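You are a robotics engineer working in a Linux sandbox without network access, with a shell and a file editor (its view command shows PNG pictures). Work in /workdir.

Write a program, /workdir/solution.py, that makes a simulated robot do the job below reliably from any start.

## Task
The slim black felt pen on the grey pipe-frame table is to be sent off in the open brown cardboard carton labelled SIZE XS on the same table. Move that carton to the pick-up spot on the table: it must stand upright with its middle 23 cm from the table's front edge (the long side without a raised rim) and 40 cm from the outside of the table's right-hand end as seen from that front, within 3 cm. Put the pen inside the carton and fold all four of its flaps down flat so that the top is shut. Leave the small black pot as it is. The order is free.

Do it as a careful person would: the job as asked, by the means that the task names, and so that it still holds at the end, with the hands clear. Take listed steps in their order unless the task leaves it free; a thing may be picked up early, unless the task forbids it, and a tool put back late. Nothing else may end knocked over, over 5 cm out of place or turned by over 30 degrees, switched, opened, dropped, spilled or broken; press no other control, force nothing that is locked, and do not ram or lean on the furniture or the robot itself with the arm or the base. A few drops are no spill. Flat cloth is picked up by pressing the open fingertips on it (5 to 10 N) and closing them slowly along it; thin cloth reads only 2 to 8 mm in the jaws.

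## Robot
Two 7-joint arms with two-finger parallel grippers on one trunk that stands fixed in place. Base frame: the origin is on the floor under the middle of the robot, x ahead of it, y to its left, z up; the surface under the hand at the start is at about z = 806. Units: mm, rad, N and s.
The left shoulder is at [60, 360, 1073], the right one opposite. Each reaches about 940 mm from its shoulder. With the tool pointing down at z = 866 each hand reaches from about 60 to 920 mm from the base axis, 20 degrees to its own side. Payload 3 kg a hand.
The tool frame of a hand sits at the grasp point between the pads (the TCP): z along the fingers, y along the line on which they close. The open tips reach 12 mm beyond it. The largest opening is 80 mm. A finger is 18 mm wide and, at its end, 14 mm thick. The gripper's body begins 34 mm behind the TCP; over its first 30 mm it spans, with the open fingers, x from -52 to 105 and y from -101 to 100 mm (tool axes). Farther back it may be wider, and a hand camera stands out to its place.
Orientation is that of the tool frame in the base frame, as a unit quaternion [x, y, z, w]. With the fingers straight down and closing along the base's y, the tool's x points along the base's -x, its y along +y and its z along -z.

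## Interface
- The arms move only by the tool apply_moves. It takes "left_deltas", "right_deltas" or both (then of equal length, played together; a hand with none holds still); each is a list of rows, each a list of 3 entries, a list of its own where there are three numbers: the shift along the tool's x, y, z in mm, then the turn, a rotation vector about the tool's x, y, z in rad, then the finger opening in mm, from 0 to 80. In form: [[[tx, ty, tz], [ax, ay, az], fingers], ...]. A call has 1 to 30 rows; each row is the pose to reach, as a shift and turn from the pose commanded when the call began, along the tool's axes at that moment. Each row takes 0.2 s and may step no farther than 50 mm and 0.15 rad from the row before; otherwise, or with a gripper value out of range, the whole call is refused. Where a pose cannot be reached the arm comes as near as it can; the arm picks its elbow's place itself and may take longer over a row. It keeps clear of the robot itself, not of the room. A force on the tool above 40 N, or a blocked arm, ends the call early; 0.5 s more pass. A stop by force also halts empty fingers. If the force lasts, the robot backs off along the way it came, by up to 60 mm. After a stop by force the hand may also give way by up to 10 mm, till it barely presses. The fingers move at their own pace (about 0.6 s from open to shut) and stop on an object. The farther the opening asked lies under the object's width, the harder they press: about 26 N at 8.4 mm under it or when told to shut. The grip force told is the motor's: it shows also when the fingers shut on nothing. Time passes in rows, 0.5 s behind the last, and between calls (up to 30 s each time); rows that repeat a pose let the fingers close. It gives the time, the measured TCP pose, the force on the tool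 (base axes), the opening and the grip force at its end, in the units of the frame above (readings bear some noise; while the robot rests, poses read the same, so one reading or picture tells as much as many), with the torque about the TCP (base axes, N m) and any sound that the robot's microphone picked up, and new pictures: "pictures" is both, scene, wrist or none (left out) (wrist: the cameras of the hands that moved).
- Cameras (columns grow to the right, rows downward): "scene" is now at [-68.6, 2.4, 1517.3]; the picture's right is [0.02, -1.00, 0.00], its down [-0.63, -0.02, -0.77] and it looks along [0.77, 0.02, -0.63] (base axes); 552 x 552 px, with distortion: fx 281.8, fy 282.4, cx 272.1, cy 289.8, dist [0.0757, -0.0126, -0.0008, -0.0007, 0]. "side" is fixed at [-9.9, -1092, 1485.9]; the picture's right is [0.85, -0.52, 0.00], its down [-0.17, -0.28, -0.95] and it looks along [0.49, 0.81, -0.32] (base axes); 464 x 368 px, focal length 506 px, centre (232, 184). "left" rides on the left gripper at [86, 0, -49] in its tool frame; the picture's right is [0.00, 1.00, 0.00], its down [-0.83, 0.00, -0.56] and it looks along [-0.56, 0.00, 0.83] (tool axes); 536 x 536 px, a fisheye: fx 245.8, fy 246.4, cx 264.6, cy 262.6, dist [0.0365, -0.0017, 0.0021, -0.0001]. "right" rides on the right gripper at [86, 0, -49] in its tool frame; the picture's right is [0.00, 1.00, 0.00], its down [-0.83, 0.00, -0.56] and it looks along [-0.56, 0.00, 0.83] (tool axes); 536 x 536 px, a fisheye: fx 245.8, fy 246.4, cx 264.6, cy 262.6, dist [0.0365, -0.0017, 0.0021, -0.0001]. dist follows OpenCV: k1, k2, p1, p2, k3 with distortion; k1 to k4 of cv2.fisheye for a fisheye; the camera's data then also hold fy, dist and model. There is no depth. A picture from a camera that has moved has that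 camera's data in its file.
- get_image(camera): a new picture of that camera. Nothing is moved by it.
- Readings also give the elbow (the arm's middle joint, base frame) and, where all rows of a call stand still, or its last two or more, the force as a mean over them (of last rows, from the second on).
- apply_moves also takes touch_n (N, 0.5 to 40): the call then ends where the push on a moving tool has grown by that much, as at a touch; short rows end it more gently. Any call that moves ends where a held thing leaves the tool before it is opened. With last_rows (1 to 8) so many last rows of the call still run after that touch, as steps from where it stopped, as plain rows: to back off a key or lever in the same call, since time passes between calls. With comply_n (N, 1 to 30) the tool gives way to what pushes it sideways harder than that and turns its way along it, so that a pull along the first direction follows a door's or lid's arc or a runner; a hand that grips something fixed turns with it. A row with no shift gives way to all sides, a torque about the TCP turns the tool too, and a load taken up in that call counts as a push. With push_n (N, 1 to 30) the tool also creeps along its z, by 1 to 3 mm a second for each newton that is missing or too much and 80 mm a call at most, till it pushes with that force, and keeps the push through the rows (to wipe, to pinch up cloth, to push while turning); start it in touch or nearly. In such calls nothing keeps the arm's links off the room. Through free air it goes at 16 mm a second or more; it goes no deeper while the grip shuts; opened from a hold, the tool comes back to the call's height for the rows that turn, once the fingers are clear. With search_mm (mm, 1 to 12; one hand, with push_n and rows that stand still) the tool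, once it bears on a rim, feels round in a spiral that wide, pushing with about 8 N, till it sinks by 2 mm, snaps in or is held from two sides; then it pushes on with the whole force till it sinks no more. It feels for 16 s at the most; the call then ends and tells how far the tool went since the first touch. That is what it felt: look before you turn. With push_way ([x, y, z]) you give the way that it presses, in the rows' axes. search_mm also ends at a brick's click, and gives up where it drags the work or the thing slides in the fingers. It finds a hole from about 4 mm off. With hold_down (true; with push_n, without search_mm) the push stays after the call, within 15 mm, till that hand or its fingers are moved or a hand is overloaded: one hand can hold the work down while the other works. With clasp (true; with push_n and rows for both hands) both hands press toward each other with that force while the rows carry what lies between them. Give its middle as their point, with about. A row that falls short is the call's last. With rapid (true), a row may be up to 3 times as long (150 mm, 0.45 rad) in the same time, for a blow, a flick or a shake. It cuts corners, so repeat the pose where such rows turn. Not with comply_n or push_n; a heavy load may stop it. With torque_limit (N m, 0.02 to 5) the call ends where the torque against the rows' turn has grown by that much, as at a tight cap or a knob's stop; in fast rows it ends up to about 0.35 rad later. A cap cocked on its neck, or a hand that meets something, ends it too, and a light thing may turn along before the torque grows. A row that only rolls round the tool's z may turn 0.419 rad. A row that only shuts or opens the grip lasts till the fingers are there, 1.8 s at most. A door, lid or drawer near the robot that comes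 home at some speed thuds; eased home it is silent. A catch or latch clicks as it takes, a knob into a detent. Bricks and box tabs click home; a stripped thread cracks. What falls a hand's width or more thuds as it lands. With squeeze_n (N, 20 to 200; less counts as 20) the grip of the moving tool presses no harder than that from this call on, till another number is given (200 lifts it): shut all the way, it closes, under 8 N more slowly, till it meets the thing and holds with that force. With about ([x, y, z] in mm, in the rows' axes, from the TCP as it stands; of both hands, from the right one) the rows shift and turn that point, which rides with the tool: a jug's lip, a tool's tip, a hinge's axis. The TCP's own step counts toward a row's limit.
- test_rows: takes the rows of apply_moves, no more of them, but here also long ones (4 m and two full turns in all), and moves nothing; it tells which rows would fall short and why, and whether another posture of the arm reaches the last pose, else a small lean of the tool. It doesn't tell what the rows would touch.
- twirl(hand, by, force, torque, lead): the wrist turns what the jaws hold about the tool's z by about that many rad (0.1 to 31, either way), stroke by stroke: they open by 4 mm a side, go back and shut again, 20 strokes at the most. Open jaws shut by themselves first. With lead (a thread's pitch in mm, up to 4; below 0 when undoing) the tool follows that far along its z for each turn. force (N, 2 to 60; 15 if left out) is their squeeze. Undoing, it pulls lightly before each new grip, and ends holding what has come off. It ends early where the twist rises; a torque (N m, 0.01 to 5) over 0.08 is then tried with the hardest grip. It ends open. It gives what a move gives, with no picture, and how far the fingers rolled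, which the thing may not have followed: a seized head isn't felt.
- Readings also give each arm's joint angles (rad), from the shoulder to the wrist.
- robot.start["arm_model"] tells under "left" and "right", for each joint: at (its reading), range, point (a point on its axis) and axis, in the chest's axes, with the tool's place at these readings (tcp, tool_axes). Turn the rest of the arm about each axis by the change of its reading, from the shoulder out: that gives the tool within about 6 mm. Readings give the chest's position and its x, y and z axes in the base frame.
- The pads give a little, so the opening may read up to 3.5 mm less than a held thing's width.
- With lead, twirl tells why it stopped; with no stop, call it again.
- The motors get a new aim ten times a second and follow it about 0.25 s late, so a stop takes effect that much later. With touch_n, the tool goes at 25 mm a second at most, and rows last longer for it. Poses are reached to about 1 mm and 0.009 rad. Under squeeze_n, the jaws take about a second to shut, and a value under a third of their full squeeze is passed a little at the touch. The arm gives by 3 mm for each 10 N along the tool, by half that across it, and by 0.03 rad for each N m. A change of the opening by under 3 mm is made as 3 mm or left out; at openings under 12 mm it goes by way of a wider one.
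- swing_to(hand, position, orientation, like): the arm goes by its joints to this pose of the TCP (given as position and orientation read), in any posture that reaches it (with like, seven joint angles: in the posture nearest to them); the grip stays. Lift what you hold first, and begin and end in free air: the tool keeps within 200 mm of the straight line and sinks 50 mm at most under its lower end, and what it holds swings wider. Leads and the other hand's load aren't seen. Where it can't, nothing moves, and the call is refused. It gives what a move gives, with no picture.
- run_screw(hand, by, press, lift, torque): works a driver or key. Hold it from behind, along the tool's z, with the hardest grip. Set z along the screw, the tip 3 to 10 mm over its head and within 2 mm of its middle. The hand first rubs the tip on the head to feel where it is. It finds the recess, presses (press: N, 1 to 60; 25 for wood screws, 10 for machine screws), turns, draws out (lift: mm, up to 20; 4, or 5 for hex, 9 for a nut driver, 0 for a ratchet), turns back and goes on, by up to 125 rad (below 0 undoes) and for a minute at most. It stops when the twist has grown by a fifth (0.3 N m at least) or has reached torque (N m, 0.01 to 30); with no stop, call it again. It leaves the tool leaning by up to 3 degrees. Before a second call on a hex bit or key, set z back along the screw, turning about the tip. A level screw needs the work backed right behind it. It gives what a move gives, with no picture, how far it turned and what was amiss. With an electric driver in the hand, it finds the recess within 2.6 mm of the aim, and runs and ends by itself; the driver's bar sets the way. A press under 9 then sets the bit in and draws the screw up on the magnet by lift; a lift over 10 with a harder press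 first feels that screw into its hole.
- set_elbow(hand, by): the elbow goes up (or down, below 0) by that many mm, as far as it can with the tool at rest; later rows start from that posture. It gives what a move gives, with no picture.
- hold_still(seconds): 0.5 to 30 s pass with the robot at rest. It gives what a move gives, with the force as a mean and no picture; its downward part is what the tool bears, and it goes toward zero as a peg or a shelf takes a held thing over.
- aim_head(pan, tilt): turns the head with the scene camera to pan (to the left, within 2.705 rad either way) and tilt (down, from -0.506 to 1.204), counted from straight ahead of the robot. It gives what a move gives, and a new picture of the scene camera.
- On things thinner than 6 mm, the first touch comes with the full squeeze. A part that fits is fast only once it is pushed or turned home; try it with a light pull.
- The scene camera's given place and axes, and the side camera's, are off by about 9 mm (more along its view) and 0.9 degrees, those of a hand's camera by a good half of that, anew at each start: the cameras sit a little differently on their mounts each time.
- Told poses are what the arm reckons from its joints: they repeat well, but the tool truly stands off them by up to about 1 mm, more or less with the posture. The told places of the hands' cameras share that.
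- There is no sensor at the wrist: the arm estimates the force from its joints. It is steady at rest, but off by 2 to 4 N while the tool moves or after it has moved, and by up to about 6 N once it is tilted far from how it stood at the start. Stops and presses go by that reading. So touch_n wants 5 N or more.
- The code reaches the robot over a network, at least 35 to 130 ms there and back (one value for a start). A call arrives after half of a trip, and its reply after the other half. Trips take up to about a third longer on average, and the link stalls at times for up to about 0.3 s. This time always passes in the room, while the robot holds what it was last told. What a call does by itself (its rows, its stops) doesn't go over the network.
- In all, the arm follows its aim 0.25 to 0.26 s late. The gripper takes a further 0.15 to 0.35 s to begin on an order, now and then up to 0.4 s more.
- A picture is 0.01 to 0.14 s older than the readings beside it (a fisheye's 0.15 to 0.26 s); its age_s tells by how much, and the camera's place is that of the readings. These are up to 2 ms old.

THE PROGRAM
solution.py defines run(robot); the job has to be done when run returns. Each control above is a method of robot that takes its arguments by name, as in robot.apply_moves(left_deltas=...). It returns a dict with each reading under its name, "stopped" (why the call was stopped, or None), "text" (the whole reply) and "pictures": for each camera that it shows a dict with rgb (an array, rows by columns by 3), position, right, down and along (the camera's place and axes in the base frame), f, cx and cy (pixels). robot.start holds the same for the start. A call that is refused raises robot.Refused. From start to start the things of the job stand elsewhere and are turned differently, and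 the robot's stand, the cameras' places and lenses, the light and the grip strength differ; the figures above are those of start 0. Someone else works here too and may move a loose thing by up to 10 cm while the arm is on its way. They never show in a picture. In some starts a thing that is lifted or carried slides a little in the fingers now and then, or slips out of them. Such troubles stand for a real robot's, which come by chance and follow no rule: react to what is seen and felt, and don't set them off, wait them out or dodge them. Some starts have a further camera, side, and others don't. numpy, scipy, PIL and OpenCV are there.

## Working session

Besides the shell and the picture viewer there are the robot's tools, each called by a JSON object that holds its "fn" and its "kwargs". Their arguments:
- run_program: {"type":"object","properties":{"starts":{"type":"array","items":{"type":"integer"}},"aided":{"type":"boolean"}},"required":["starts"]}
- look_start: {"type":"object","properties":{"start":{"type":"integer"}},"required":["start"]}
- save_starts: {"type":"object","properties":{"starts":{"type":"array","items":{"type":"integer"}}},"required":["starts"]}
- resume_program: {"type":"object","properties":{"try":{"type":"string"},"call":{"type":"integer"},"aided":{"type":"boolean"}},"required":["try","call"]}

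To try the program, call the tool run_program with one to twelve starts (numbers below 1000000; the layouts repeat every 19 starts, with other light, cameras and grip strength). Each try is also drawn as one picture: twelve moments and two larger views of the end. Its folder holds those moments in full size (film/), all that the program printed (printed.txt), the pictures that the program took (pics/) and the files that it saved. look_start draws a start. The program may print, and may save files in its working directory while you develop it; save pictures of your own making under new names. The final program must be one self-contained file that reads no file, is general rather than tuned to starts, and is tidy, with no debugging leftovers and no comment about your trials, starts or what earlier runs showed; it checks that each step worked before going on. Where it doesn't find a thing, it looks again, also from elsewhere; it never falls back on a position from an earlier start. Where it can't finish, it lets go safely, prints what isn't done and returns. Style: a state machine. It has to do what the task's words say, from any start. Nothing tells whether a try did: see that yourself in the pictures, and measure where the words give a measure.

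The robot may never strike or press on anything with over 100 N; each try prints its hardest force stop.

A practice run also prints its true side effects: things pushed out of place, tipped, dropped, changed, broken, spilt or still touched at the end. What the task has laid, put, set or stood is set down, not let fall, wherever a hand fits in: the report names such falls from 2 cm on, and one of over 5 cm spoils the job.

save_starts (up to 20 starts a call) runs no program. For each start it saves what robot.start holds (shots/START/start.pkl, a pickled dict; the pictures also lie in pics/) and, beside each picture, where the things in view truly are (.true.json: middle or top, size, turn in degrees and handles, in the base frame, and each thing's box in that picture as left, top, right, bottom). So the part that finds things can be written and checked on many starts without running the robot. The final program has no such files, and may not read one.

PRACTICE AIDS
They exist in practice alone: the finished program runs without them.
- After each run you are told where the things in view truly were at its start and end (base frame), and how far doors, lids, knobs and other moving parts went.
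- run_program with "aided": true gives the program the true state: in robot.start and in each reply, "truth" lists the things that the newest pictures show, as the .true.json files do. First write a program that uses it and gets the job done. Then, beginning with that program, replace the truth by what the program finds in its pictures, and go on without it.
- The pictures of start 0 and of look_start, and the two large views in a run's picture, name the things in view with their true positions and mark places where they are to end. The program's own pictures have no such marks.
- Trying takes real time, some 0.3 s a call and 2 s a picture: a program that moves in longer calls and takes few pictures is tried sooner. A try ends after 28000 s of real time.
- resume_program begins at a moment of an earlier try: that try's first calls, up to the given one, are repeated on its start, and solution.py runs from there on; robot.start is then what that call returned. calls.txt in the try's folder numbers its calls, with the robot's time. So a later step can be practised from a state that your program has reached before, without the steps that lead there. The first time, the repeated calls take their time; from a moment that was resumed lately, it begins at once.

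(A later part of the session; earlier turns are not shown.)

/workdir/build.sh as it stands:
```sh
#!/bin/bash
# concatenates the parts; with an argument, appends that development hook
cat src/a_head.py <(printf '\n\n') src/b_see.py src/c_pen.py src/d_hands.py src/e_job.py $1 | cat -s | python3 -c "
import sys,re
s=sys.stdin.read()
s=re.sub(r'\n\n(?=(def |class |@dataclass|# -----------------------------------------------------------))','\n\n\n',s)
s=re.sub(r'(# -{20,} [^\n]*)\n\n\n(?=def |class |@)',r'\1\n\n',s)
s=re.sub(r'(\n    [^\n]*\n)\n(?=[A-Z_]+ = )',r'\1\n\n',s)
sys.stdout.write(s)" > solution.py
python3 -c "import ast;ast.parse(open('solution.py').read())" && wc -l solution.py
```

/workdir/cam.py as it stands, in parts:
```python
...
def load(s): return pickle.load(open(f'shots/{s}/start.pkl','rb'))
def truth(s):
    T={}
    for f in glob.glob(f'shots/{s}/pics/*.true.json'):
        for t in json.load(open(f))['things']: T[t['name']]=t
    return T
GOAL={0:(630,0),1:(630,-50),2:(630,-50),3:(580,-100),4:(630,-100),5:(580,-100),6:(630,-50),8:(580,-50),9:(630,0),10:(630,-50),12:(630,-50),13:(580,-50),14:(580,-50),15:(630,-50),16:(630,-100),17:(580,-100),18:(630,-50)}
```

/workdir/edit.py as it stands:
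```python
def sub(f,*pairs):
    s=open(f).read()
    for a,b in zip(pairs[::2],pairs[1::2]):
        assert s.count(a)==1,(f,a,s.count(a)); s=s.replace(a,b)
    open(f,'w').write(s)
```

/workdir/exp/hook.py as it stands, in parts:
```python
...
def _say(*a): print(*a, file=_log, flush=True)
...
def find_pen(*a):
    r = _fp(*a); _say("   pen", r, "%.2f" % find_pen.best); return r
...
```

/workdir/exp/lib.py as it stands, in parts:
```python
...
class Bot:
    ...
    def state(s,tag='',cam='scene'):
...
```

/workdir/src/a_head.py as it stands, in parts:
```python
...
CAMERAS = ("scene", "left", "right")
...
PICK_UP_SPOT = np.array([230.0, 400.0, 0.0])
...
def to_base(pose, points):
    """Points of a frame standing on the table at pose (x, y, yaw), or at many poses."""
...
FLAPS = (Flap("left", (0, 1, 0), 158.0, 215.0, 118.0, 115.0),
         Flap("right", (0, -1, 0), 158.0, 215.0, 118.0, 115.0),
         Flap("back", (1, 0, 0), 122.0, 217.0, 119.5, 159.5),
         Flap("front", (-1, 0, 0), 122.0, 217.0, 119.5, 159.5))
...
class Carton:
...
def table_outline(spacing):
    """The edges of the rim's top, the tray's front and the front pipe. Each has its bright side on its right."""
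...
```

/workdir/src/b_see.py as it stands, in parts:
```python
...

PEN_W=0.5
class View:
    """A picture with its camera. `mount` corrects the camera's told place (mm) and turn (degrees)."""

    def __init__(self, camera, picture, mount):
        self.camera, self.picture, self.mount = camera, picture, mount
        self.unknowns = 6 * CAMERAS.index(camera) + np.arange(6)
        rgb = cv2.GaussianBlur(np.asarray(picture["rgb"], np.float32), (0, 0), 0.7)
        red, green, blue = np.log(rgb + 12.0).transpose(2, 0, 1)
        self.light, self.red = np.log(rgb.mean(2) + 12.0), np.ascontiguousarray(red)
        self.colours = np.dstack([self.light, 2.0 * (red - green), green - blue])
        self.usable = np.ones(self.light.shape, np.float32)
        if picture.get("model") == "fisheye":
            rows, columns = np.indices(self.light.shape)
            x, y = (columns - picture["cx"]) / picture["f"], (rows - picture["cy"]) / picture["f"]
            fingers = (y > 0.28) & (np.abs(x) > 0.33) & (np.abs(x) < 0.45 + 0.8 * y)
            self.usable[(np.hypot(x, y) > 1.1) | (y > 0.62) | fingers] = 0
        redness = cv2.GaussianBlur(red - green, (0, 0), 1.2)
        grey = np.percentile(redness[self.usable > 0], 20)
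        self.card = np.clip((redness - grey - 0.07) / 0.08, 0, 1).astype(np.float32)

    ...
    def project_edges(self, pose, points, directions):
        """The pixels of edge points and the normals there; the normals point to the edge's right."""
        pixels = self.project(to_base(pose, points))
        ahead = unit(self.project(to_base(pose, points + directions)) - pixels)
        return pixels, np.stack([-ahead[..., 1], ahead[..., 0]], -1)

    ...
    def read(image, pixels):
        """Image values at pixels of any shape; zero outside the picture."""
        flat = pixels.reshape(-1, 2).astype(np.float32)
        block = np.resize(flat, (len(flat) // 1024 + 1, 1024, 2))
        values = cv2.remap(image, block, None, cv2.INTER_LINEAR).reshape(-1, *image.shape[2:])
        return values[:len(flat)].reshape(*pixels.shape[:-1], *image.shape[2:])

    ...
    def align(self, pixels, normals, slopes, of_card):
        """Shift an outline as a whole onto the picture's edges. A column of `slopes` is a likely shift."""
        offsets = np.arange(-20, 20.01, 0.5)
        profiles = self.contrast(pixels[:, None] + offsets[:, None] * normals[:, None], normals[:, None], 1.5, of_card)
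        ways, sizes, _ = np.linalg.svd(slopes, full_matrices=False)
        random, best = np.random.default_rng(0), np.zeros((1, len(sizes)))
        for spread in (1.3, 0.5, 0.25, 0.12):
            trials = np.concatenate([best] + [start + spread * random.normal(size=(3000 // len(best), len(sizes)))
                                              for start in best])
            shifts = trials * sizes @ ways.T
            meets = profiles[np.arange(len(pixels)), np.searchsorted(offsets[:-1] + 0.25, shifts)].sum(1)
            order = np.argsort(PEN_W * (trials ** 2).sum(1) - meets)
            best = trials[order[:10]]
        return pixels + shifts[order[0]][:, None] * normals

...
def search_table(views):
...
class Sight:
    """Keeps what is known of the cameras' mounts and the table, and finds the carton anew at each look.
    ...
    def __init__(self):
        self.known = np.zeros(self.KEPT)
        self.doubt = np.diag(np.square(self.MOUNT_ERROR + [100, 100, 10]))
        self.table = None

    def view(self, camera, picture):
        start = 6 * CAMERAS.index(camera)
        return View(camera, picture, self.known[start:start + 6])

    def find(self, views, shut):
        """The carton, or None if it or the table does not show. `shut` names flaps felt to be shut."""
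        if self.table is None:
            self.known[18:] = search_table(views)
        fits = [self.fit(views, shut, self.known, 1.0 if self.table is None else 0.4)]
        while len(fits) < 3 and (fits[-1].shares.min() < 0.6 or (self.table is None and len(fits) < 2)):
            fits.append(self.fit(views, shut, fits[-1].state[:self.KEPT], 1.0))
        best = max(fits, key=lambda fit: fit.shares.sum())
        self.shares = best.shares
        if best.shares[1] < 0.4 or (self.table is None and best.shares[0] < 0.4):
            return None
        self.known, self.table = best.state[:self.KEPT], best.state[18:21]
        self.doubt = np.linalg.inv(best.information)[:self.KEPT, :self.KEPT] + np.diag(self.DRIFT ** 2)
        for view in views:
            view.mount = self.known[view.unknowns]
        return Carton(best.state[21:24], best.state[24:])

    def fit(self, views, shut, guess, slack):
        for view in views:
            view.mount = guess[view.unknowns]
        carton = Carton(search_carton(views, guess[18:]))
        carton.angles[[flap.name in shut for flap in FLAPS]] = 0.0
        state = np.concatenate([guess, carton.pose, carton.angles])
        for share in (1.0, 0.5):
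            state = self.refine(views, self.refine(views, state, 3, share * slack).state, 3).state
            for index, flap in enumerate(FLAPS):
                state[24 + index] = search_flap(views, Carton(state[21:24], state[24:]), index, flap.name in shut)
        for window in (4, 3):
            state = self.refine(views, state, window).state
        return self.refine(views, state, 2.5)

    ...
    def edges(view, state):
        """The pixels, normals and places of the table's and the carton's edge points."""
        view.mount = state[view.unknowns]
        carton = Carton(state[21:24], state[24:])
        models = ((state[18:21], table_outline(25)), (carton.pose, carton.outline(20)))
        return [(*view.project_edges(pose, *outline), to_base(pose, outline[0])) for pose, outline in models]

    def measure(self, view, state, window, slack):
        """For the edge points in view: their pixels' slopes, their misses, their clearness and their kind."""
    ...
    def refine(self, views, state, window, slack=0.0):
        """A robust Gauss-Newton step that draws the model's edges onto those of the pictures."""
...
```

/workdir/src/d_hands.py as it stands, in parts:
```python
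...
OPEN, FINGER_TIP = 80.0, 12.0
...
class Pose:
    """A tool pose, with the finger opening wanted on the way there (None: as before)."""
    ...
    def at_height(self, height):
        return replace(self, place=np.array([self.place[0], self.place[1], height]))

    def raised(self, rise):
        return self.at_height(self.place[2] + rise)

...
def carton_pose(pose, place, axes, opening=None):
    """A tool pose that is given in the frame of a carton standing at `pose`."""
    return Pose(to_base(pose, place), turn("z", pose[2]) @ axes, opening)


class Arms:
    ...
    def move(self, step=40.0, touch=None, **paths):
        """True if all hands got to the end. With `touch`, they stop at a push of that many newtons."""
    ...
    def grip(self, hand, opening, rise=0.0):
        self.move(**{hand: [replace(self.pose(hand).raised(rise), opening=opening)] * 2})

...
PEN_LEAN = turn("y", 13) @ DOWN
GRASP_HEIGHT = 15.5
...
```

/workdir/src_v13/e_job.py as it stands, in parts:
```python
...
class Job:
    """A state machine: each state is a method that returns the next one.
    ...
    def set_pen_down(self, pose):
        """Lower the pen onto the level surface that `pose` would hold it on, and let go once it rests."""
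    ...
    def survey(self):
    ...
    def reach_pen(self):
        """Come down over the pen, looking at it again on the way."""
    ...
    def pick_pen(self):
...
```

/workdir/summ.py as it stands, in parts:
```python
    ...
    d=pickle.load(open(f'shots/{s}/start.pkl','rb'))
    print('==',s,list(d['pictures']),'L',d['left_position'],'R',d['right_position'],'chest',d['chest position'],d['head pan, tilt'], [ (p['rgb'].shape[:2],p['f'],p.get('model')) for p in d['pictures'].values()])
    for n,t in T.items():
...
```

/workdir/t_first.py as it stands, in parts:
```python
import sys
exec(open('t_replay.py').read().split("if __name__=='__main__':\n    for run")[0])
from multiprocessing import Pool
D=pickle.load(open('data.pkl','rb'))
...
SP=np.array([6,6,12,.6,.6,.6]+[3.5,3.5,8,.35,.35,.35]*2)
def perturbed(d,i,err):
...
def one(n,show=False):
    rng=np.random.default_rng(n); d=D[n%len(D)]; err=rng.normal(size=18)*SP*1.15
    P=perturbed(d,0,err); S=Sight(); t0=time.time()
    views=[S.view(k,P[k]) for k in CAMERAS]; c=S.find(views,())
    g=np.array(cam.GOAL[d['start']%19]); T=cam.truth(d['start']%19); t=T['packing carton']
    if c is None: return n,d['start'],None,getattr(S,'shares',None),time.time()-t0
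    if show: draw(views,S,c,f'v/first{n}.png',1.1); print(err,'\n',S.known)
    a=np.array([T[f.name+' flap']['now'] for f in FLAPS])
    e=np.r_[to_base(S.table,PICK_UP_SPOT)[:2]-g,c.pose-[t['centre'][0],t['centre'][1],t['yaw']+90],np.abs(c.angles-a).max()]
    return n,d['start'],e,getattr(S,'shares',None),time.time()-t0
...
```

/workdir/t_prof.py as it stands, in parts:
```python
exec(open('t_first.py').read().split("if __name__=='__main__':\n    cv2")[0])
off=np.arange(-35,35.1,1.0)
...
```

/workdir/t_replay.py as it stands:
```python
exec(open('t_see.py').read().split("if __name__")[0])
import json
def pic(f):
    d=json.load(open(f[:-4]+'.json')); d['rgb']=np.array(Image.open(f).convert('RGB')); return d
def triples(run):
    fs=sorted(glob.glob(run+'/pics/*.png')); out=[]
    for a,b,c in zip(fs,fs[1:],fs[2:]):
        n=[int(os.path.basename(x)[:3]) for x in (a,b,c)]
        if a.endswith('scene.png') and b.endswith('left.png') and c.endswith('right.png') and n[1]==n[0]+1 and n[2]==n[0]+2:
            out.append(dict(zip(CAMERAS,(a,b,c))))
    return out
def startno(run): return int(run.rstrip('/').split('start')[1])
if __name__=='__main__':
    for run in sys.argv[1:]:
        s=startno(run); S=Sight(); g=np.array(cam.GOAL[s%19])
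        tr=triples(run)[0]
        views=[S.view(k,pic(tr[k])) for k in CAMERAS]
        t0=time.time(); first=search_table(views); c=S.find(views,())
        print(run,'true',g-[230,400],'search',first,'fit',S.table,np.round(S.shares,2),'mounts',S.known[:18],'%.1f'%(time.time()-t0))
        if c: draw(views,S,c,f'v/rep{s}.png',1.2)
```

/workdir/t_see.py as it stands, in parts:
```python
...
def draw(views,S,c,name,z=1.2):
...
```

```bash
cd /workdir && cat > t_seq.py <<'EOF'
exec(open('t_first.py').read().split("if __name__=='__main__':\n    cv2")[0])
import re
def logged(d):
    f=d['run']+'/log.txt'
    if not os.path.exists(f): return None
    out=[]
    for l in open(f):
        if l.startswith('   look'):
            m=re.search(r'angles=array\(\[(.*?)\]',l)
            out.append([abs(float(x)) for x in m.group(1).split(',')] if m else [99]*4)
    return out if len(out)==len(d['files']) else None
DD=[d for d in D if logged(d)]
def seq(n):
    rng=np.random.default_rng(n); d=DD[n%len(DD)]; err=rng.normal(size=18)*SP*1.15; S=Sight(); L=logged(d)
    g=np.array(cam.GOAL[d['start']%19]); E=[]; t0=time.time()
    for i in range(len(L)):
        P=perturbed(d,i,err); views=[S.view(k,P[k]) for k in CAMERAS]
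        shut={f.name for f,a in zip(FLAPS,L[i]) if a<1}
        c=S.find(views,shut)
        if c is None: E.append(np.full(8,np.nan)); continue
        ref=d['cartons'][i]; want=np.array([0 if f.name in shut else (197,197,114,115)[j] for j,f in enumerate(FLAPS)])
        E.append(np.r_[to_base(S.table,PICK_UP_SPOT)[:2]-g,c.pose-ref[0] if ref else np.zeros(3),np.abs(c.angles-want).max(),S.shares])
    E=np.array(E)
    print(n,d['start'],'none',int(np.isnan(E[:,0]).sum()),'spot first',E[0,:2],'last',E[-1,:2],'rel last',E[-1,2:4]-E[-1,:2],'carton max',np.nanmax(np.abs(E[:,2:5]),0),'flap',E[:,5].round(),'min share',np.nanmin(E[:,6:],0).round(2).tolist(),'%.1fs'%((time.time()-t0)/len(L)),flush=True)
if __name__=='__main__':
    cv2.setNumThreads(1); print(len(DD))
    with Pool(2) as p: p.map(seq,range(int(sys.argv[1]),int(sys.argv[2])),1)
EOF
export OMP_NUM_THREADS=1 OPENBLAS_NUM_THREADS=1; timeout 578 python3 t_seq.py 0 26
```

```text
20
1 38 none 0 spot first [1.5 1.4] last [-0.6  0.3] rel last [0.7 0.8] carton max [2.1 3.6 0.2] flap [5. 4. 0. 2. 2. 3. 3. 1.] min share [0.42, 0.65] 2.2s
0 50 none 1 spot first [-4.6  2.1] last [ 0.1 -0.6] rel last [1.1 0.8] carton max [4.5 3.6 0.2] flap [  4.   4. 102.   4.   3.  nan   1.   2.   3.   4.   4.   4.   7.] min share [0.53, 0.53] 2.6s
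2 39 none 0 spot first [0.3 0.6] last [ 0.4 -0.5] rel last [-0.8  0.7] carton max [0.5 1.3 0.2] flap [1. 4. 1. 4. 5. 5. 5. 2.] min share [0.56, 0.69] 2.3s
4 41 none 0 spot first [2.7 0.9] last [0.6 0.4] rel last [0.7 0.9] carton max [3.9 2.4 0.5] flap [1. 7. 1. 1. 1. 1. 1. 7.] min share [0.47, 0.56] 2.6s
3 40 none 0 spot first [4.  3.5] last [-2.  -0.6] rel last [3.9 1.1] carton max [5.6 4.2 0.3] flap [1. 3. 1. 4. 4. 4. 5. 7.] min share [0.47, 0.59] 4.1s
5 42 none 0 spot first [-4.7  0.9] last [-0. -2.] rel last [-0.1  1.3] carton max [3.9 1.4 0.3] flap [ 1.  6.  1. 10. 11. 11. 11.  2.] min share [0.54, 0.65] 2.2s
7 45 none 0 spot first [2.1 0.4] last [ 0.7 -1. ] rel last [1.2 0.4] carton max [1.9 0.6 0.1] flap [ 1.  5.  3. 10.  8. 10. 11. 10. 11.  9.] min share [0.48, 0.62] 2.2s
6 44 none 1 spot first [ 6.3 -2.2] last [ 2.1 -2.5] rel last [2.1 4.8] carton max [24.   3.9  1. ] flap [21. nan  5.  6.  5.  5.  5.  5.  6.] min share [0.52, 0.49] 4.2s
8 43 none 0 spot first [-0.6 -4.3] last [ 0.7 -1. ] rel last [-0.3  1.2] carton max [2.  2.8 0.1] flap [1. 5. 1. 1. 1. 1. 1. 2. 8.] min share [0.55, 0.64] 2.1s
9 46 none 0 spot first [-4.6  0.4] last [ 1.1 -1.1] rel last [-0.5  1.3] carton max [4.3 1.4 0.4] flap [5. 4. 2. 2. 2. 2. 2. 6.] min share [0.65, 0.68] 1.8s
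10 47 none 0 spot first [-2.9 -3.1] last [ 0.8 -3. ] rel last [-0.6  2.1] carton max [1.6 1.9 0.2] flap [2. 2. 1. 3. 3. 3. 3. 2.] min share [0.66, 0.72] 1.7s
11 48 none 0 spot first [-1.9 -7.4] last [-0.9 -2.5] rel last [0.8 2.2] carton max [1.5 4.  0.5] flap [1. 5. 1. 1. 5. 6. 6. 6. 6.] min share [0.6, 0.64] 1.8s
12 49 none 0 spot first [9.5 4.4] last [1.6 0.3] rel last [-0.1  1.4] carton max [14.8  2.7  0.2] flap [2. 5. 1. 2. 1. 1. 2. 6.] min share [0.42, 0.63] 2.2s
13 51 none 0 spot first [-5.8 -2.7] last [-0.9 -2.8] rel last [0.6 2.3] carton max [7.  0.5 0.6] flap [1. 1. 1. 2. 2. 3. 3. 7.] min share [0.65, 0.63] 1.8s
14 52 none 0 spot first [-6.  -2.6] last [-0.4 -0.9] rel last [-0.5  0.9] carton max [6.8 1.4 0.3] flap [1. 5. 2. 1. 2. 2. 1. 2. 2. 2.] min share [0.68, 0.63] 1.7s
15 53 none 0 spot first [ 0.6 -0.9] last [-0.1  0.5] rel last [ 0.8 -0.3] carton max [6.6 1.  0.2] flap [  1.   1. 122.   2.   2.   1.   4.   5.   5.   5.   2.] min share [0.53, 0.66] 1.8s
16 54 none 0 spot first [-2.6 -2.7] last [-0.2 -2.7] rel last [-0.1  1.1] carton max [2.6 2.1 0.4] flap [ 2.  4.  1.  9. 10. 11. 11.  6.] min share [0.58, 0.68] 2.0s
17 55 none 0 spot first [-1.7  5.2] last [ 0.1 -0.8] rel last [0.  0.9] carton max [2.  6.  0.1] flap [1. 7. 1. 1. 1. 1. 2. 7.] min share [0.47, 0.56] 2.3s
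18 56 none 0 spot first [ 2.2 -1.2] last [-0.8 -1.1] rel last [0.8 1.2] carton max [2.2 0.3 0.2] flap [3. 5. 1. 9. 9. 9. 9. 6.] min share [0.47, 0.71] 2.1s
19 57 none 0 spot first [ 2.9 -0.6] last [-0.1 -2.2] rel last [0.3 0.5] carton max [2.1 1.9 0.2] flap [6. 4. 5. 6. 2. 2. 2. 5.] min share [0.48, 0.67] 2.0s
21 38 none 0 spot first [ 7.2 -0.8] last [ 0.  -0.5] rel last [0.4 0.9] carton max [7.  2.1 0.3] flap [5. 5. 6. 3. 2. 3. 3. 2.] min share [0.31, 0.64] 2.1s
20 50 none 1 spot first [4.4 0.5] last [ 0.3 -1.2] rel last [1.1 0.8] carton max [3.7 2.1 0.2] flap [  3.   4. 102.   3.   3.  nan   1.   2.   3.   3.   4.   4.   6.] min share [0.54, 0.53] 2.4s
22 39 none 0 spot first [-5.8 -6.1] last [ 0.2 -0.5] rel last [-0.8  0.3] carton max [6.  6.4 0.2] flap [2. 4. 0. 4. 5. 5. 5. 2.] min share [0.57, 0.69] 2.1s
24 41 none 0 spot first [-0.1 -1.7] last [-0.5 -0. ] rel last [1.1 1.1] carton max [1.8 1.  0.3] flap [2. 2. 1. 1. 1. 1. 1. 2.] min share [0.49, 0.52] 2.3s
23 40 none 0 spot first [-10.3   3. ] last [-3.   2.7] rel last [ 5.5 -2.3] carton max [7.4 2.6 0.3] flap [3. 7. 6. 4. 4. 5. 5. 5.] min share [0.44, 0.58] 4.2s
25 42 none 0 spot first [ 4.9 -6.6] last [ 0.2 -1.9] rel last [-0.2  1.7] carton max [3.1 4.6 0.2] flap [ 1.  5.  1. 10. 11. 11. 11.  2.] min share [0.54, 0.64] 1.9s
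```

```bash
cd /workdir && cat > t_one.py <<'EOF'
exec(open('t_seq.py').read().split("def seq(n)")[0])
n=int(sys.argv[1]); upto=int(sys.argv[2])
rng=np.random.default_rng(n); d=DD[n%len(DD)]; err=rng.normal(size=18)*SP*1.15; S=Sight(); L=logged(d); print(err)
sc=search_carton
def search_carton(v,t):
    r=sc(v,t); print('  search',r); return r
ft=Sight.fit
def fit(self,*a):
    r=ft(self,*a); print('  fit',r.state,r.shares.round(2).tolist()); self.last=r; return r
Sight.fit=fit; ims=[]
for i in range(upto):
    P=perturbed(d,i,err); views=[S.view(k,P[k]) for k in CAMERAS]
    c=S.find(views,{f.name for f,a in zip(FLAPS,L[i]) if a<1}); print(i,c,'ref',d['cartons'][i])
    ims.append(draw(views,S,c or Carton(S.last.state[21:24],S.last.state[24:]),None,1.0)[60:460])
Image.fromarray(np.vstack(ims[-2:])).save('v/one.png')
EOF
python3 t_one.py 6 2
```

```text
[  7.3  12.3 -35.2  -0.1   0.7   0.9   2.6   6.    2.7   0.2   0.1  -0.4  -3.4   1.5  -5.3   0.5   0.5   0.7]
  search [ 562. -166.    2.]
  fit [   4.1   -8.6  -12.     0.3    0.7    0.2    2.8    0.1    2.3   -0.2    0.    -0.5   -1.3   -0.5  -11.8    0.1    0.1    0.3  401.4 -453.3    0.3  556.9 -168.7    0.3  198.   196.3  113.5   96.5] [0.45, 0.53]
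  search [ 590.  -168.3    0. ]
  fit [   3.5   -5.1  -14.4    0.3    0.7    0.6    2.6    0.5    2.8   -0.1    0.1   -0.5   -1.5    0.2  -10.9    0.1    0.2    0.2  401.2 -452.5    0.3  592.5 -168.     0.2  198.1  196.3   86.6  139. ] [0.53, 0.48]
  search [ 583.6 -167.6    0. ]
  fit [   3.9   -6.2  -26.2   -0.3    0.5   -0.4    3.3    3.7    7.3   -0.3    0.1   -0.6   -1.9   -2.1  -17.8   -0.1    0.2    0.3  408.8 -453.6    0.4  582.6 -165.2    0.9  196.9  193.7   95.2  136.3] [0.54, 0.49]
0 Carton(pose=array([ 582.6, -165.2,    0.9]), angles=array([196.9, 193.7,  95.2, 136.3])) ref (array([ 558.7, -169.1,   -0.1]), array([198.1, 198.3, 114.7, 115.1]))
  search [ 567.  -168.6    0. ]
  fit [   5.3   -7.5  -24.5   -0.2    0.4   -0.5    3.9    2.8    8.    -0.5    0.2   -0.8   -0.5    0.3  -15.    -0.3    0.3    0.2  414.5 -453.4    0.6  565.  -169.9    0.5  197.9  202.8   -3.6  129.7] [0.21, 0.4]
  search [ 571.7 -167.9    2. ]
  fit [   5.9   -8.7  -24.7   -0.4    0.3   -0.4    5.7    5.1    7.    -0.3    0.2   -0.7   -0.8   -0.7  -14.3   -0.2    0.4    0.2  411.5 -451.4    0.4  565.1 -170.9    0.6  198.5  202.7  119.1  104.6] [0.27, 0.39]
  search [ 569.3 -172.2    0. ]
  fit [   5.9   -8.7  -24.7   -0.4    0.3   -0.4    5.7    5.     7.    -0.3    0.2   -0.7   -0.8   -0.7  -14.4   -0.2    0.4    0.2  411.6 -451.5    0.4  565.1 -170.8    0.6  198.5  202.7  119.5  104.6] [0.27, 0.39]
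1 None ref (array([ 559.4, -168.2,    0.2]), array([203.1, 203.5, 108.7, 113.8]))
```

View /workdir/v/one.png

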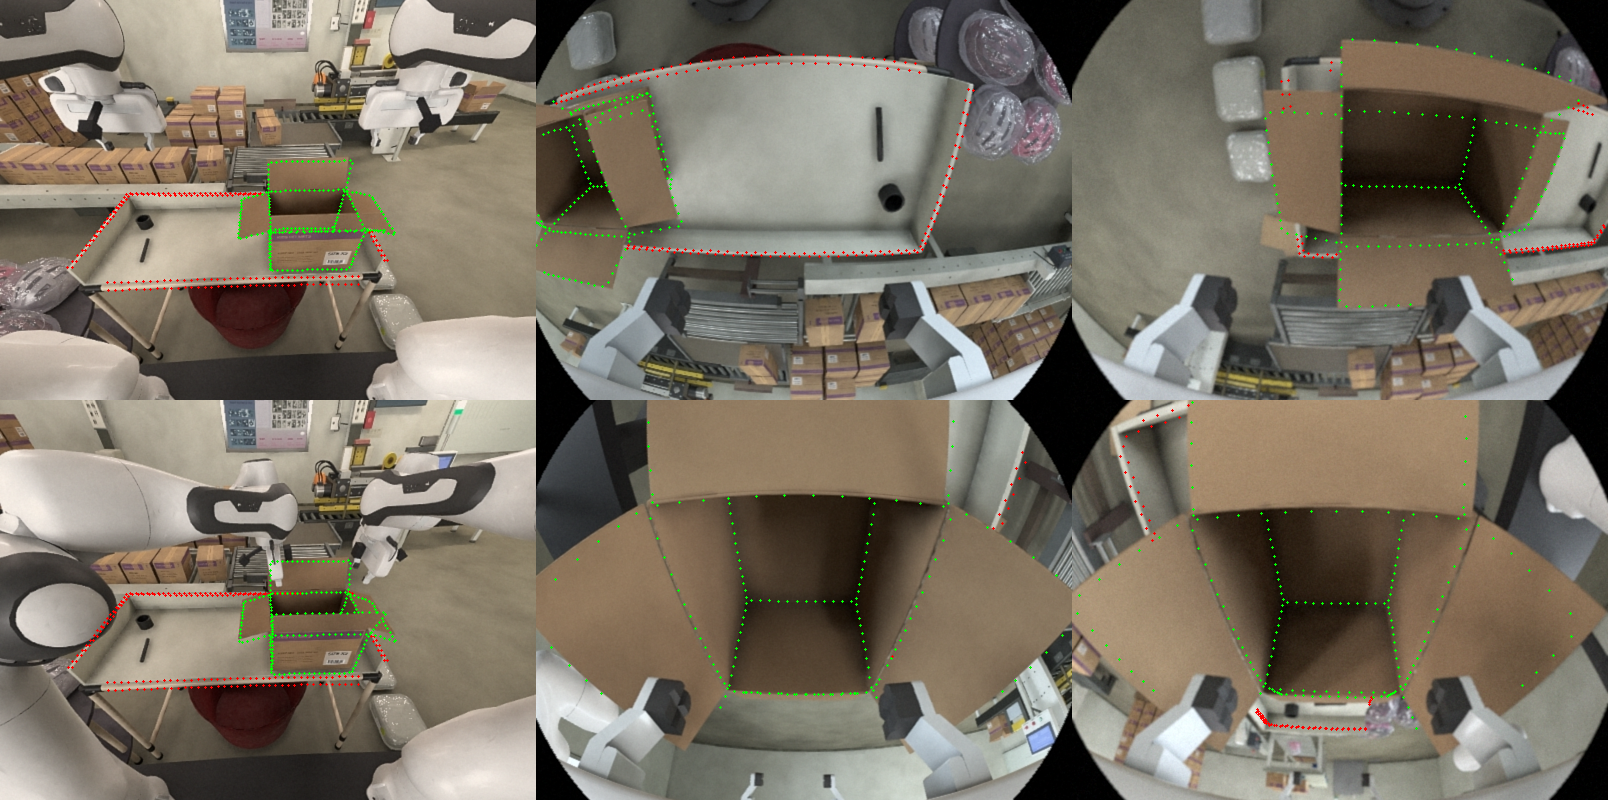

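```bash
cd /workdir && python3 - <<'EOF'
from edit import sub
f='src/b_see.py'
sub(f,'''        if self.table is None:
            self.known[18:] = search_table(views)
        fits = [self.fit(views, shut, self.known, 1.0 if self.table is None else 0.4)]
        while len(fits) < 3 and (fits[-1].shares.min() < 0.6 or (self.table is None and len(fits) < 2)):
''','''        fits = [self.fit(views, shut, self.known if self.table is not None else self.fit_table(views), 0.5)]
        while len(fits) < 3 and fits[-1].shares.min() < 0.6:
''','''    def fit(self, views, shut, guess, slack):
''','''    def fit_table(self, views):
        """A first guess of the mounts and the table, while nothing is known of the carton."""
        self.known[18:] = search_table(views)
        state = np.concatenate([self.known, np.full(7, np.nan)])
        for slack in (1.0, 0.0, 1.0, 0.0):
            state = self.refine(views, state, 3, slack).state
        return state[:self.KEPT]

    def fit(self, views, shut, guess, slack):
''','''        models = ((state[18:21], table_outline(25)), (carton.pose, carton.outline(20)))
        return [(*view.project_edges(pose, *outline), to_base(pose, outline[0])) for pose, outline in models]
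''','''        models = ((state[18:21], table_outline(25)), (carton.pose, carton.outline(20)))
        return [(*view.project_edges(pose, *outline), to_base(pose, outline[0]))
                for pose, outline in models if np.isfinite(pose).all()]
''')
EOF
export OMP_NUM_THREADS=1 OPENBLAS_NUM_THREADS=1; python3 t_one.py 6 2;  timeout 550 python3 t_first.py 0 208
```

```text
[  7.3  12.3 -35.2  -0.1   0.7   0.9   2.6   6.    2.7   0.2   0.1  -0.4  -3.4   1.5  -5.3   0.5   0.5   0.7]
  search [ 562.9 -166.7    0. ]
  fit [   6.1    2.4  -33.8   -0.5    0.7    0.7    3.6    2.7    4.2   -0.2    0.    -0.5   -1.6    1.    -7.8    0.     0.2    0.3  404.6 -452.2    0.3  561.1 -167.9    0.2  198.8  196.7  113.6  116.9] [0.61, 0.72]
0 Carton(pose=array([ 561.1, -167.9,    0.2]), angles=array([198.8, 196.7, 113.6, 116.9])) ref (array([ 558.7, -169.1,   -0.1]), array([198.1, 198.3, 114.7, 115.1]))
  search [ 557.2 -167.5    0. ]
  fit [   7.7    1.7  -33.6   -0.6    0.5    0.8    3.9    3.7    3.5   -0.1    0.1   -0.4   -2.    -0.4   -5.1   -0.     0.4    0.4  403.9 -450.5    0.2  562.9 -167.6    0.   201.3  202.6  113.7  111.8] [0.42, 0.56]
  search [ 556.8 -165.8    0. ]
  fit [   7.6    1.7  -33.5   -0.6    0.5    0.8    3.9    3.6    3.5   -0.1    0.1   -0.4   -1.9   -0.3   -5.2   -0.     0.4    0.4  404.  -450.4    0.2  563.  -167.5    0.1  201.2  202.7  113.6  111.8] [0.42, 0.55]
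  search [ 556.8 -165.8    0. ]
  fit [   7.2    1.9  -33.5   -0.6    0.5    0.7    4.9    3.1    3.3   -0.1    0.1   -0.5   -0.9    0.4   -5.6   -0.     0.4    0.3  404.8 -450.2    0.3  563.8 -167.     0.2  200.8  202.8  112.9  111.9] [0.42, 0.56]
1 Carton(pose=array([ 563.8, -167. ,    0.2]), angles=array([200.8, 202.8, 112.9, 111.9])) ref (array([ 559.4, -168.2,    0.2]), array([203.1, 203.5, 108.7, 113.8]))
87 40 [-13.    0.3 -12.2  -0.8  -0.5   3. ] [0.6, 0.73]
91 45 [-9.8 -3.3 12.2  1.2  1.6 14.8] [0.5, 0.46]
115 42 [ -9.6   5.6 -10.4   4.9  -0.6   7.8] [0.64, 0.6]
143 45 [-5.3  2.3  9.8  0.5  0.4 22.1] [0.54, 0.47]
n 208 none 0 bad 4 mean [-0.6 -1.  -1.6 -0.5 -0.1  2.3] std [4.1 3.2 4.1 3.  0.3 2. ] max [13.   8.8 12.2  8.7  1.6 22.1] t 3.1
shares of good: min [0.59, 0.56] 5% [0.61, 0.67]
```

```bash
cd /workdir && for f in runs/01[1-3]*/log.txt; do grep -v "^   t=" $f | grep -B1 "place_pen -> survey" | grep "pen " | grep -v place_pen | awk '{printf "%s ", $NF}'; done; echo; for f in runs/01[1-3]*/log.txt; do grep -v "^   t=" $f | grep -B1 "choose -> reach_pen" | grep "   pen " | awk '{printf "%s ", $NF}'; done; echo; sed -n 33,37p runs/013_start43/log.txt | cut -c1-150; cat t_pen.py | head -50
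```

```text
0.95 0.87 0.82 0.92 0.99 0.96 0.84 0.73 0.90 0.94 0.89 0.98 0.92 0.94 0.99 0.74 0.97 0.89 0.89 0.89 
0.98 0.89 0.96 0.97 0.95 0.88 0.96 0.84 0.73 0.87 0.96 0.94 0.98 0.98 0.91 0.92 0.95 0.97 0.84 0.78 0.85 0.92 0.91 0.96 0.95 0.87 
   look Carton(pose=array([ 578.9, -103.9,   -0.3]), angles=array([198. , 197.6, 115.1, 115. ])) [0.86, 0.75] [ 349.5 -499.9   -0.2]
survey -> choose
   pen Pen(centre=array([565.2, 296. , 812.5]), yaw=np.float64(179.96426551137534)) 0.94
choose -> reach_pen
   t=71.9 True  left [ 563.7  295.7 1165.8] err [-1.5 -0.3  0.8] F [1.0, -0.7, 1.6] w 80.0 q [ 0.1 -0.   0.   1.8  0.   1.6  0.1]
exec(open('t_see.py').read().split("if __name__")[0])
def rp(tag,views,S,c,T,pot=True):
    t0=time.time(); p=find_pen(views,S.table,c); dt=time.time()-t0; t=T['slim felt pen']
    o=f'{tag:>14} pen %.2f '%find_pen.best+('NONE' if p is None else f"{p.centre[:2]-t['centre'][:2]} {(p.yaw-t['yaw']+90)%180-90:.1f}")+' %.1fs'%dt
    if pot: q=find_pot(views,S.table,c); o+=' pot %.2f '%find_pot.best+str(None if q is None else to_frame(S.table,q)[:2])
    a=np.array([T[f.name+' flap']['now'] for f in FLAPS]); print(o,'flaps',c.angles-a)
for f in sys.argv[1:]:
    if f.isdigit():
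        d=cam.load(int(f)); S=Sight(); views=[S.view(k,d['pictures'][k]) for k in CAMERAS]; c=S.find(views,()); rp(f,views,S,c,cam.truth(int(f))); continue
    rec=pickle.load(open(f,'rb')); S=Sight(); shut=[]; print(f)
    for r in rec:
        if 'shut' in r['tag']: shut.append(r['tag'].split()[0])
        views=[S.view(k,r['pictures'][k]) for k in CAMERAS]
        if r['tag']=='pen hover': rp(r['tag'],views[1:2],S,c,r['truth'],False); continue
        c=S.find(views,shut); rp(r['tag'],views,S,c,r['truth'])
```

```bash
cd /workdir && python3 - <<'EOF'
from edit import sub
sub('src/b_see.py','PEN_W=0.5\n','','PEN_W * (trials','0.5 * (trials','''        start = 6 * CAMERAS.index(camera)
        return View(camera, picture, self.known[start:start + 6])''','''        return View(camera, picture, self.known)''','''    def __init__(self, camera, picture, mount):
        self.camera, self.picture, self.mount = camera, picture, mount
        self.unknowns = 6 * CAMERAS.index(camera) + np.arange(6)
''','''    def __init__(self, camera, picture, mounts):
        self.camera, self.picture = camera, picture
        self.unknowns = 6 * CAMERAS.index(camera) + np.arange(6)
        self.mount = mounts[self.unknowns]
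''')
import cam
ids={s:[round(x) for x in cam.load(s)['left_position']] for s in range(19)}
open('exp/ids.py','w').write('\n_IDS=%r\n'%ids); print(ids)
for s in range(19):
    T=cam.truth(s); g=cam.GOAL.get(s,(0,0)); print(s,T['packing carton']['centre'][:2],T['slim felt pen']['centre'][:2],T['slim felt pen']['yaw'],g)
EOF
cat > exp/stage.py <<'EOF'

# development: staged situations
def _stage(job):
    here = np.array(job.robot.start["left_position"])
    s = min(_IDS, key=lambda k: np.linalg.norm(here - _IDS[k]))
    _say("stage", s)
    if s in (1, 6):
        spot = job.spot
        off = np.array([-45, 70, 0]) if s == 1 else np.array([30, -65, 14])
        job.spot = lambda: spot() + (off if len(job.shut) < 4 else 0)
    if s in (2, 8):
        def place_pen():
            del job.place_pen
            gate = job.arms.pose("left")
            over = carton_pose(job.carton.pose, [12, 120 if s == 2 else 215, 0], PEN_LEAN).at_height(gate.place[2])
            job.arms.move(step=20, left=[over])
            job.arms.grip("left", OPEN)
            job.arms.move(left=[gate])
            return job.survey
        job.place_pen = place_pen
    if s == 4:
        job.TRIES = dict(job.TRIES, place_pen=0)
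    if s == 11:
        job.survey(); job.pen = find_pen(job.views, job.sight.table, job.carton)
        job.reach_pen(); job.pick_pen()
        to = Pose(to_base(job.sight.table, [240, 700, GRASP_HEIGHT]), PEN_LEAN)
        job.arms.move(step=20, left=[job.arms.pose("left").raised(110), to.raised(110)])
        job.set_pen_down(to)
def run(robot):
    job = Job(robot); _stage(job); job.run()
EOF
./build.sh "exp/hook.py exp/ids.py exp/stage.py"
```

```text
{0: [476, 93, 1366], 1: [466, 136, 1275], 2: [464, 230, 1347], 3: [474, 103, 1346], 4: [471, 116, 1355], 5: [408, 50, 1362], 6: [503, 153, 1303], 7: [481, 183, 1330], 8: [607, 210, 1284], 9: [408, 312, 1326], 10: [468, 130, 1368], 11: [406, 55, 1370], 12: [525, 104, 1321], 13: [541, 79, 1272], 14: [522, 131, 1341], 15: [473, 109, 1314], 16: [476, 96, 1362], 17: [476, 95, 1358], 18: [520, 129, 1297]}
0 [632.0, -164.0] [593.0, 532.0] -178.0 (630, 0)
1 [591.0, -145.0] [553.0, 447.0] -176.0 (630, -50)
2 [735.0, -35.0] [670.0, 390.0] -50.0 (630, -50)
3 [674.0, -190.0] [470.0, 324.0] -80.0 (580, -100)
4 [578.0, -180.0] [642.0, 395.0] 38.0 (630, -100)
5 [554.0, -236.0] [426.0, 532.0] 40.0 (580, -100)
6 [560.0, -168.0] [571.0, 517.0] -170.0 (630, -50)
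7 [698.0, -116.0] [535.0, 350.0] -153.0 (0, 0)
8 [495.0, -110.0] [461.0, 398.0] -56.0 (580, -50)
9 [534.0, 83.0] [638.0, 483.0] 132.0 (630, 0)
10 [576.0, -100.0] [577.0, 474.0] -125.0 (630, -50)
11 [652.0, -225.0] [417.0, 441.0] -152.0 (0, 0)
12 [701.0, -252.0] [469.0, 339.0] 96.0 (630, -50)
13 [499.0, -203.0] [526.0, 526.0] -68.0 (580, -50)
14 [542.0, -172.0] [475.0, 562.0] 0.0 (580, -50)
15 [725.0, -166.0] [507.0, 324.0] -177.0 (630, -50)
16 [523.0, -104.0] [473.0, 374.0] 22.0 (630, -100)
17 [627.0, -232.0] [620.0, 367.0] -43.0 (580, -100)
18 [643.0, -135.0] [508.0, 531.0] 57.0 (630, -50)
1048 solution.py
```

{"fn": "run_program", "kwargs": {"starts": [1,6,2,8,4,11], "aided": true}}

```text
start 1: the program ran to its end; ended at 353 s after 184 calls; force stops 0; side effects: none; picture: runs/014_start1/film.png
truly, at the start (base frame, mm): packing carton middle [591.0, -145.0, 913.0], turned -90.0 degrees; pipe table top [630.0, -170.0, 806.0], turned -90.0 degrees; slim felt pen middle [553.0, 447.0, 813.0], turned -176.0 degrees; left flap middle [591.0, 69.0, 1003.0], turned to 198.1 degrees (shut 0.0, open 112.0); right flap middle [591.0, -359.0, 1003.0], turned to 198.1 degrees (shut 0.0, open 112.0); front flap middle [444.0, -145.0, 1076.0], turned to 114.0 degrees (shut 0.0, open 112.0); back flap middle [738.0, -145.0, 1076.0], turned to 114.0 degrees (shut 0.0, open 112.0)
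truly, at the end (base frame, mm): packing carton middle [614.0, -50.0, 913.0], turned -90.0 degrees; slim felt pen middle [627.0, -10.0, 819.0], turned 180.0 degrees; left flap middle [615.0, 50.0, 1019.0], turned to -0.0 degrees (shut 0.0, open 112.0); right flap middle [613.0, -149.0, 1019.0], turned to -0.0 degrees (shut 0.0, open 112.0); front flap middle [553.0, -50.0, 1023.0], turned to -0.0 degrees (shut 0.0, open 112.0); back flap middle [675.0, -50.0, 1023.0], turned to -0.0 degrees (shut 0.0, open 112.0)
truly, parts that move: left flap turns from 0 (shut) to 112 (open) degrees: 198.1 at the start, -0 to 198.2 on the way, -0 at the end; right flap turns from 0 (shut) to 112 (open) degrees: 198.1 at the start, -0 to 198.4 on the way, -0 at the end; front flap turns from 0 (shut) to 112 (open) degrees: 114 at the start, -0 to 114.4 on the way, -0 at the end; back flap turns from 0 (shut) to 112 (open) degrees: 114 at the start, -0 to 114.3 on the way, -0 at the end
Done: the shut carton with the pen stands 16 mm from the pick-up spot.

start 6: the program ran to its end; ended at 203 s after 99 calls; force stops 0; side effects: none; picture: runs/014_start6/film.png
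truly, at the start (base frame, mm): packing carton middle [560.0, -168.0, 913.0], turned -90.0 degrees; pipe table top [630.0, -170.0, 806.0], turned -90.0 degrees; slim felt pen middle [571.0, 517.0, 813.0], turned -170.0 degrees; left flap middle [560.0, 46.0, 1003.0], turned to 198.1 degrees (shut 0.0, open 112.0); right flap middle [560.0, -382.0, 1003.0], turned to 198.1 degrees (shut 0.0, open 112.0); front flap middle [413.0, -168.0, 1076.0], turned to 114.0 degrees (shut 0.0, open 112.0); back flap middle [707.0, -168.0, 1076.0], turned to 114.0 degrees (shut 0.0, open 112.0)
truly, at the end (base frame, mm): packing carton middle [631.0, -53.0, 913.0], turned -90.0 degrees; slim felt pen middle [640.0, -16.0, 819.0], turned -180.0 degrees; left flap middle [631.0, 47.0, 1019.0], turned to -0.0 degrees (shut 0.0, open 112.0); right flap middle [632.0, -152.0, 1019.0], turned to -0.0 degrees (shut 0.0, open 112.0); front flap middle [570.0, -53.0, 1023.0], turned to -0.0 degrees (shut 0.0, open 112.0); back flap middle [692.0, -53.0, 1023.0], turned to -0.0 degrees (shut 0.0, open 112.0)
truly, parts that move: left flap turns from 0 (shut) to 112 (open) degrees: 198.1 at the start, -0 to 198.3 on the way, -0 at the end; right flap turns from 0 (shut) to 112 (open) degrees: 198.1 at the start, -0 to 198.4 on the way, -0 at the end; front flap turns from 0 (shut) to 112 (open) degrees: 114 at the start, -0 to 116.9 on the way, -0 at the end; back flap turns from 0 (shut) to 112 (open) degrees: 114 at the start, -0 to 114.3 on the way, -0 at the end
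Done: the shut carton with the pen stands 4 mm from the pick-up spot.

start 2: the program ran to its end; ended at 146 s after 93 calls; force stops 0; side effects: felt pen was dropped, not set down; slim felt pen was let fall 24 cm into its place; picture: runs/014_start2/film.png
truly, at the start (base frame, mm): packing carton middle [735.0, -35.0, 913.0], turned -90.0 degrees; pipe table top [630.0, -170.0, 806.0], turned -90.0 degrees; slim felt pen middle [670.0, 390.0, 813.0], turned -50.0 degrees; left flap middle [735.0, 179.0, 1003.0], turned to 198.1 degrees (shut 0.0, open 112.0); right flap middle [735.0, -249.0, 1003.0], turned to 198.1 degrees (shut 0.0, open 112.0); front flap middle [588.0, -35.0, 1076.0], turned to 114.0 degrees (shut 0.0, open 112.0); back flap middle [882.0, -35.0, 1076.0], turned to 114.0 degrees (shut 0.0, open 112.0)
truly, at the end (base frame, mm): packing carton middle [625.0, -51.0, 913.0], turned -90.0 degrees; pipe table top [630.0, -170.0, 806.0], turned -90.0 degrees; slim felt pen middle [619.0, 67.0, 819.0], turned 180.0 degrees; left flap middle [624.0, 162.0, 1002.0], turned to 198.2 degrees (shut 0.0, open 112.0); right flap middle [626.0, -265.0, 1002.0], turned to 198.2 degrees (shut 0.0, open 112.0); front flap middle [478.0, -52.0, 1076.0], turned to 114.1 degrees (shut 0.0, open 112.0); back flap middle [771.0, -51.0, 1076.0], turned to 114.1 degrees (shut 0.0, open 112.0)
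truly, parts that move: left flap turns from 0 (shut) to 112 (open) degrees: 198.1 at the start, 198.1 to 198.2 on the way, 198.2 at the end; right flap turns from 0 (shut) to 112 (open) degrees: 198.1 at the start, 198.1 to 198.2 on the way, 198.2 at the end; front flap turns from 0 (shut) to 112 (open) degrees: 114 at the start, 114 to 114.1 on the way, 114.1 at the end; back flap turns from 0 (shut) to 112 (open) degrees: 114 at the start, 114 to 114.1 on the way, 114.1 at the end
Looking again, as the pen is not where it was.
Looking from elsewhere.
Looking from elsewhere.
Looking from elsewhere.
Looking from elsewhere.
Looking from elsewhere.
Looking from elsewhere.
Looking from elsewhere.
Looking from elsewhere.
Looking from elsewhere.
Not done: the pen is not in the carton; the left flap is not shut; the right flap is not shut; the back flap is not shut; the front flap is not shut.

start 8: the program ran to its end; ended at 201 s after 102 calls; force stops 0; side effects: none; picture: runs/014_start8/film.png
truly, at the start (base frame, mm): packing carton middle [495.0, -110.0, 913.0], turned -90.0 degrees; pipe table top [580.0, -170.0, 806.0], turned -90.0 degrees; slim felt pen middle [461.0, 398.0, 813.0], turned -56.0 degrees; left flap middle [495.0, 104.0, 1003.0], turned to 198.1 degrees (shut 0.0, open 112.0); right flap middle [495.0, -324.0, 1003.0], turned to 198.1 degrees (shut 0.0, open 112.0); front flap middle [348.0, -110.0, 1076.0], turned to 114.0 degrees (shut 0.0, open 112.0); back flap middle [642.0, -110.0, 1076.0], turned to 114.0 degrees (shut 0.0, open 112.0)
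truly, at the end (base frame, mm): packing carton middle [578.0, -48.0, 913.0], turned -90.0 degrees; slim felt pen middle [586.0, -11.0, 819.0], turned 0.0 degrees; left flap middle [578.0, 51.0, 1019.0], turned to -0.0 degrees (shut 0.0, open 112.0); right flap middle [577.0, -148.0, 1019.0], turned to -0.0 degrees (shut 0.0, open 112.0); front flap middle [517.0, -48.0, 1023.0], turned to -0.0 degrees (shut 0.0, open 112.0); back flap middle [639.0, -49.0, 1023.0], turned to -0.0 degrees (shut 0.0, open 112.0)
truly, parts that move: left flap turns from 0 (shut) to 112 (open) degrees: 198.1 at the start, -0 to 200 on the way, -0 at the end; right flap turns from 0 (shut) to 112 (open) degrees: 198.1 at the start, -0 to 198.4 on the way, -0 at the end; front flap turns from 0 (shut) to 112 (open) degrees: 114 at the start, -0 to 114.4 on the way, -0 at the end; back flap turns from 0 (shut) to 112 (open) degrees: 114 at the start, -0 to 114.3 on the way, -0 at the end
Done: the shut carton with the pen stands 4 mm from the pick-up spot.

start 4: the program ran to its end; ended at 98 s after 45 calls; force stops 0; side effects: none; picture: runs/014_start4/film.png
truly, at the start (base frame, mm): packing carton middle [578.0, -180.0, 913.0], turned -90.0 degrees; pipe table top [630.0, -220.0, 806.0], turned -90.0 degrees; slim felt pen middle [642.0, 395.0, 813.0], turned 38.0 degrees; left flap middle [578.0, 34.0, 1003.0], turned to 198.1 degrees (shut 0.0, open 112.0); right flap middle [578.0, -394.0, 1003.0], turned to 198.1 degrees (shut 0.0, open 112.0); front flap middle [431.0, -180.0, 1076.0], turned to 114.0 degrees (shut 0.0, open 112.0); back flap middle [725.0, -180.0, 1076.0], turned to 114.0 degrees (shut 0.0, open 112.0)
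truly, at the end (base frame, mm): packing carton middle [629.0, -107.0, 913.0], turned -90.0 degrees; pipe table top [630.0, -220.0, 806.0], turned -90.0 degrees; slim felt pen middle [661.0, 316.0, 813.0], turned 35.0 degrees; left flap middle [630.0, 106.0, 1002.0], turned to 198.2 degrees (shut 0.0, open 112.0); right flap middle [627.0, -321.0, 1002.0], turned to 198.2 degrees (shut 0.0, open 112.0); front flap middle [482.0, -106.0, 1076.0], turned to 114.1 degrees (shut 0.0, open 112.0); back flap middle [775.0, -108.0, 1076.0], turned to 114.1 degrees (shut 0.0, open 112.0)
truly, parts that move: left flap turns from 0 (shut) to 112 (open) degrees: 198.1 at the start, 198.1 to 198.2 on the way, 198.2 at the end; right flap turns from 0 (shut) to 112 (open) degrees: 198.1 at the start, 198.1 to 198.2 on the way, 198.2 at the end; front flap turns from 0 (shut) to 112 (open) degrees: 114 at the start, 114 to 114.1 on the way, 114.1 at the end; back flap turns from 0 (shut) to 112 (open) degrees: 114 at the start, 114 to 114.1 on the way, 114.1 at the end
Looking again, as the pen is not where it was.
Not done: the pen is not in the carton; the left flap is not shut; the right flap is not shut; the back flap is not shut; the front flap is not shut.

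start 11: the program ran to its end; ended at 221 s after 107 calls; force stops 0; side effects: none; picture: runs/014_start11/film.png
truly, at the start (base frame, mm): packing carton middle [652.0, -225.0, 913.0], turned -90.0 degrees; slim felt pen middle [417.0, 441.0, 813.0], turned -152.0 degrees; left flap middle [652.0, -11.0, 1003.0], turned to 198.1 degrees (shut 0.0, open 112.0); right flap middle [652.0, -439.0, 1003.0], turned to 198.1 degrees (shut 0.0, open 112.0); front flap middle [505.0, -225.0, 1076.0], turned to 114.0 degrees (shut 0.0, open 112.0); back flap middle [799.0, -225.0, 1076.0], turned to 114.0 degrees (shut 0.0, open 112.0)
truly, at the end (base frame, mm): packing carton middle [576.0, -56.0, 913.0], turned -90.0 degrees; slim felt pen middle [587.0, -17.0, 819.0], turned -179.0 degrees; left flap middle [575.0, 44.0, 1019.0], turned to -0.0 degrees (shut 0.0, open 112.0); right flap middle [576.0, -155.0, 1019.0], turned to -0.0 degrees (shut 0.0, open 112.0); front flap middle [515.0, -56.0, 1023.0], turned to -0.0 degrees (shut 0.0, open 112.0); back flap middle [637.0, -55.0, 1023.0], turned to -0.0 degrees (shut 0.0, open 112.0)
truly, parts that move: left flap turns from 0 (shut) to 112 (open) degrees: 198.1 at the start, -0 to 198.2 on the way, -0 at the end; right flap turns from 0 (shut) to 112 (open) degrees: 198.1 at the start, -0 to 198.4 on the way, -0 at the end; front flap turns from 0 (shut) to 112 (open) degrees: 114 at the start, -0 to 114.4 on the way, -0 at the end; back flap turns from 0 (shut) to 112 (open) degrees: 114 at the start, -0 to 114.3 on the way, -0 at the end
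Done: the shut carton with the pen stands 7 mm from the pick-up spot.
```

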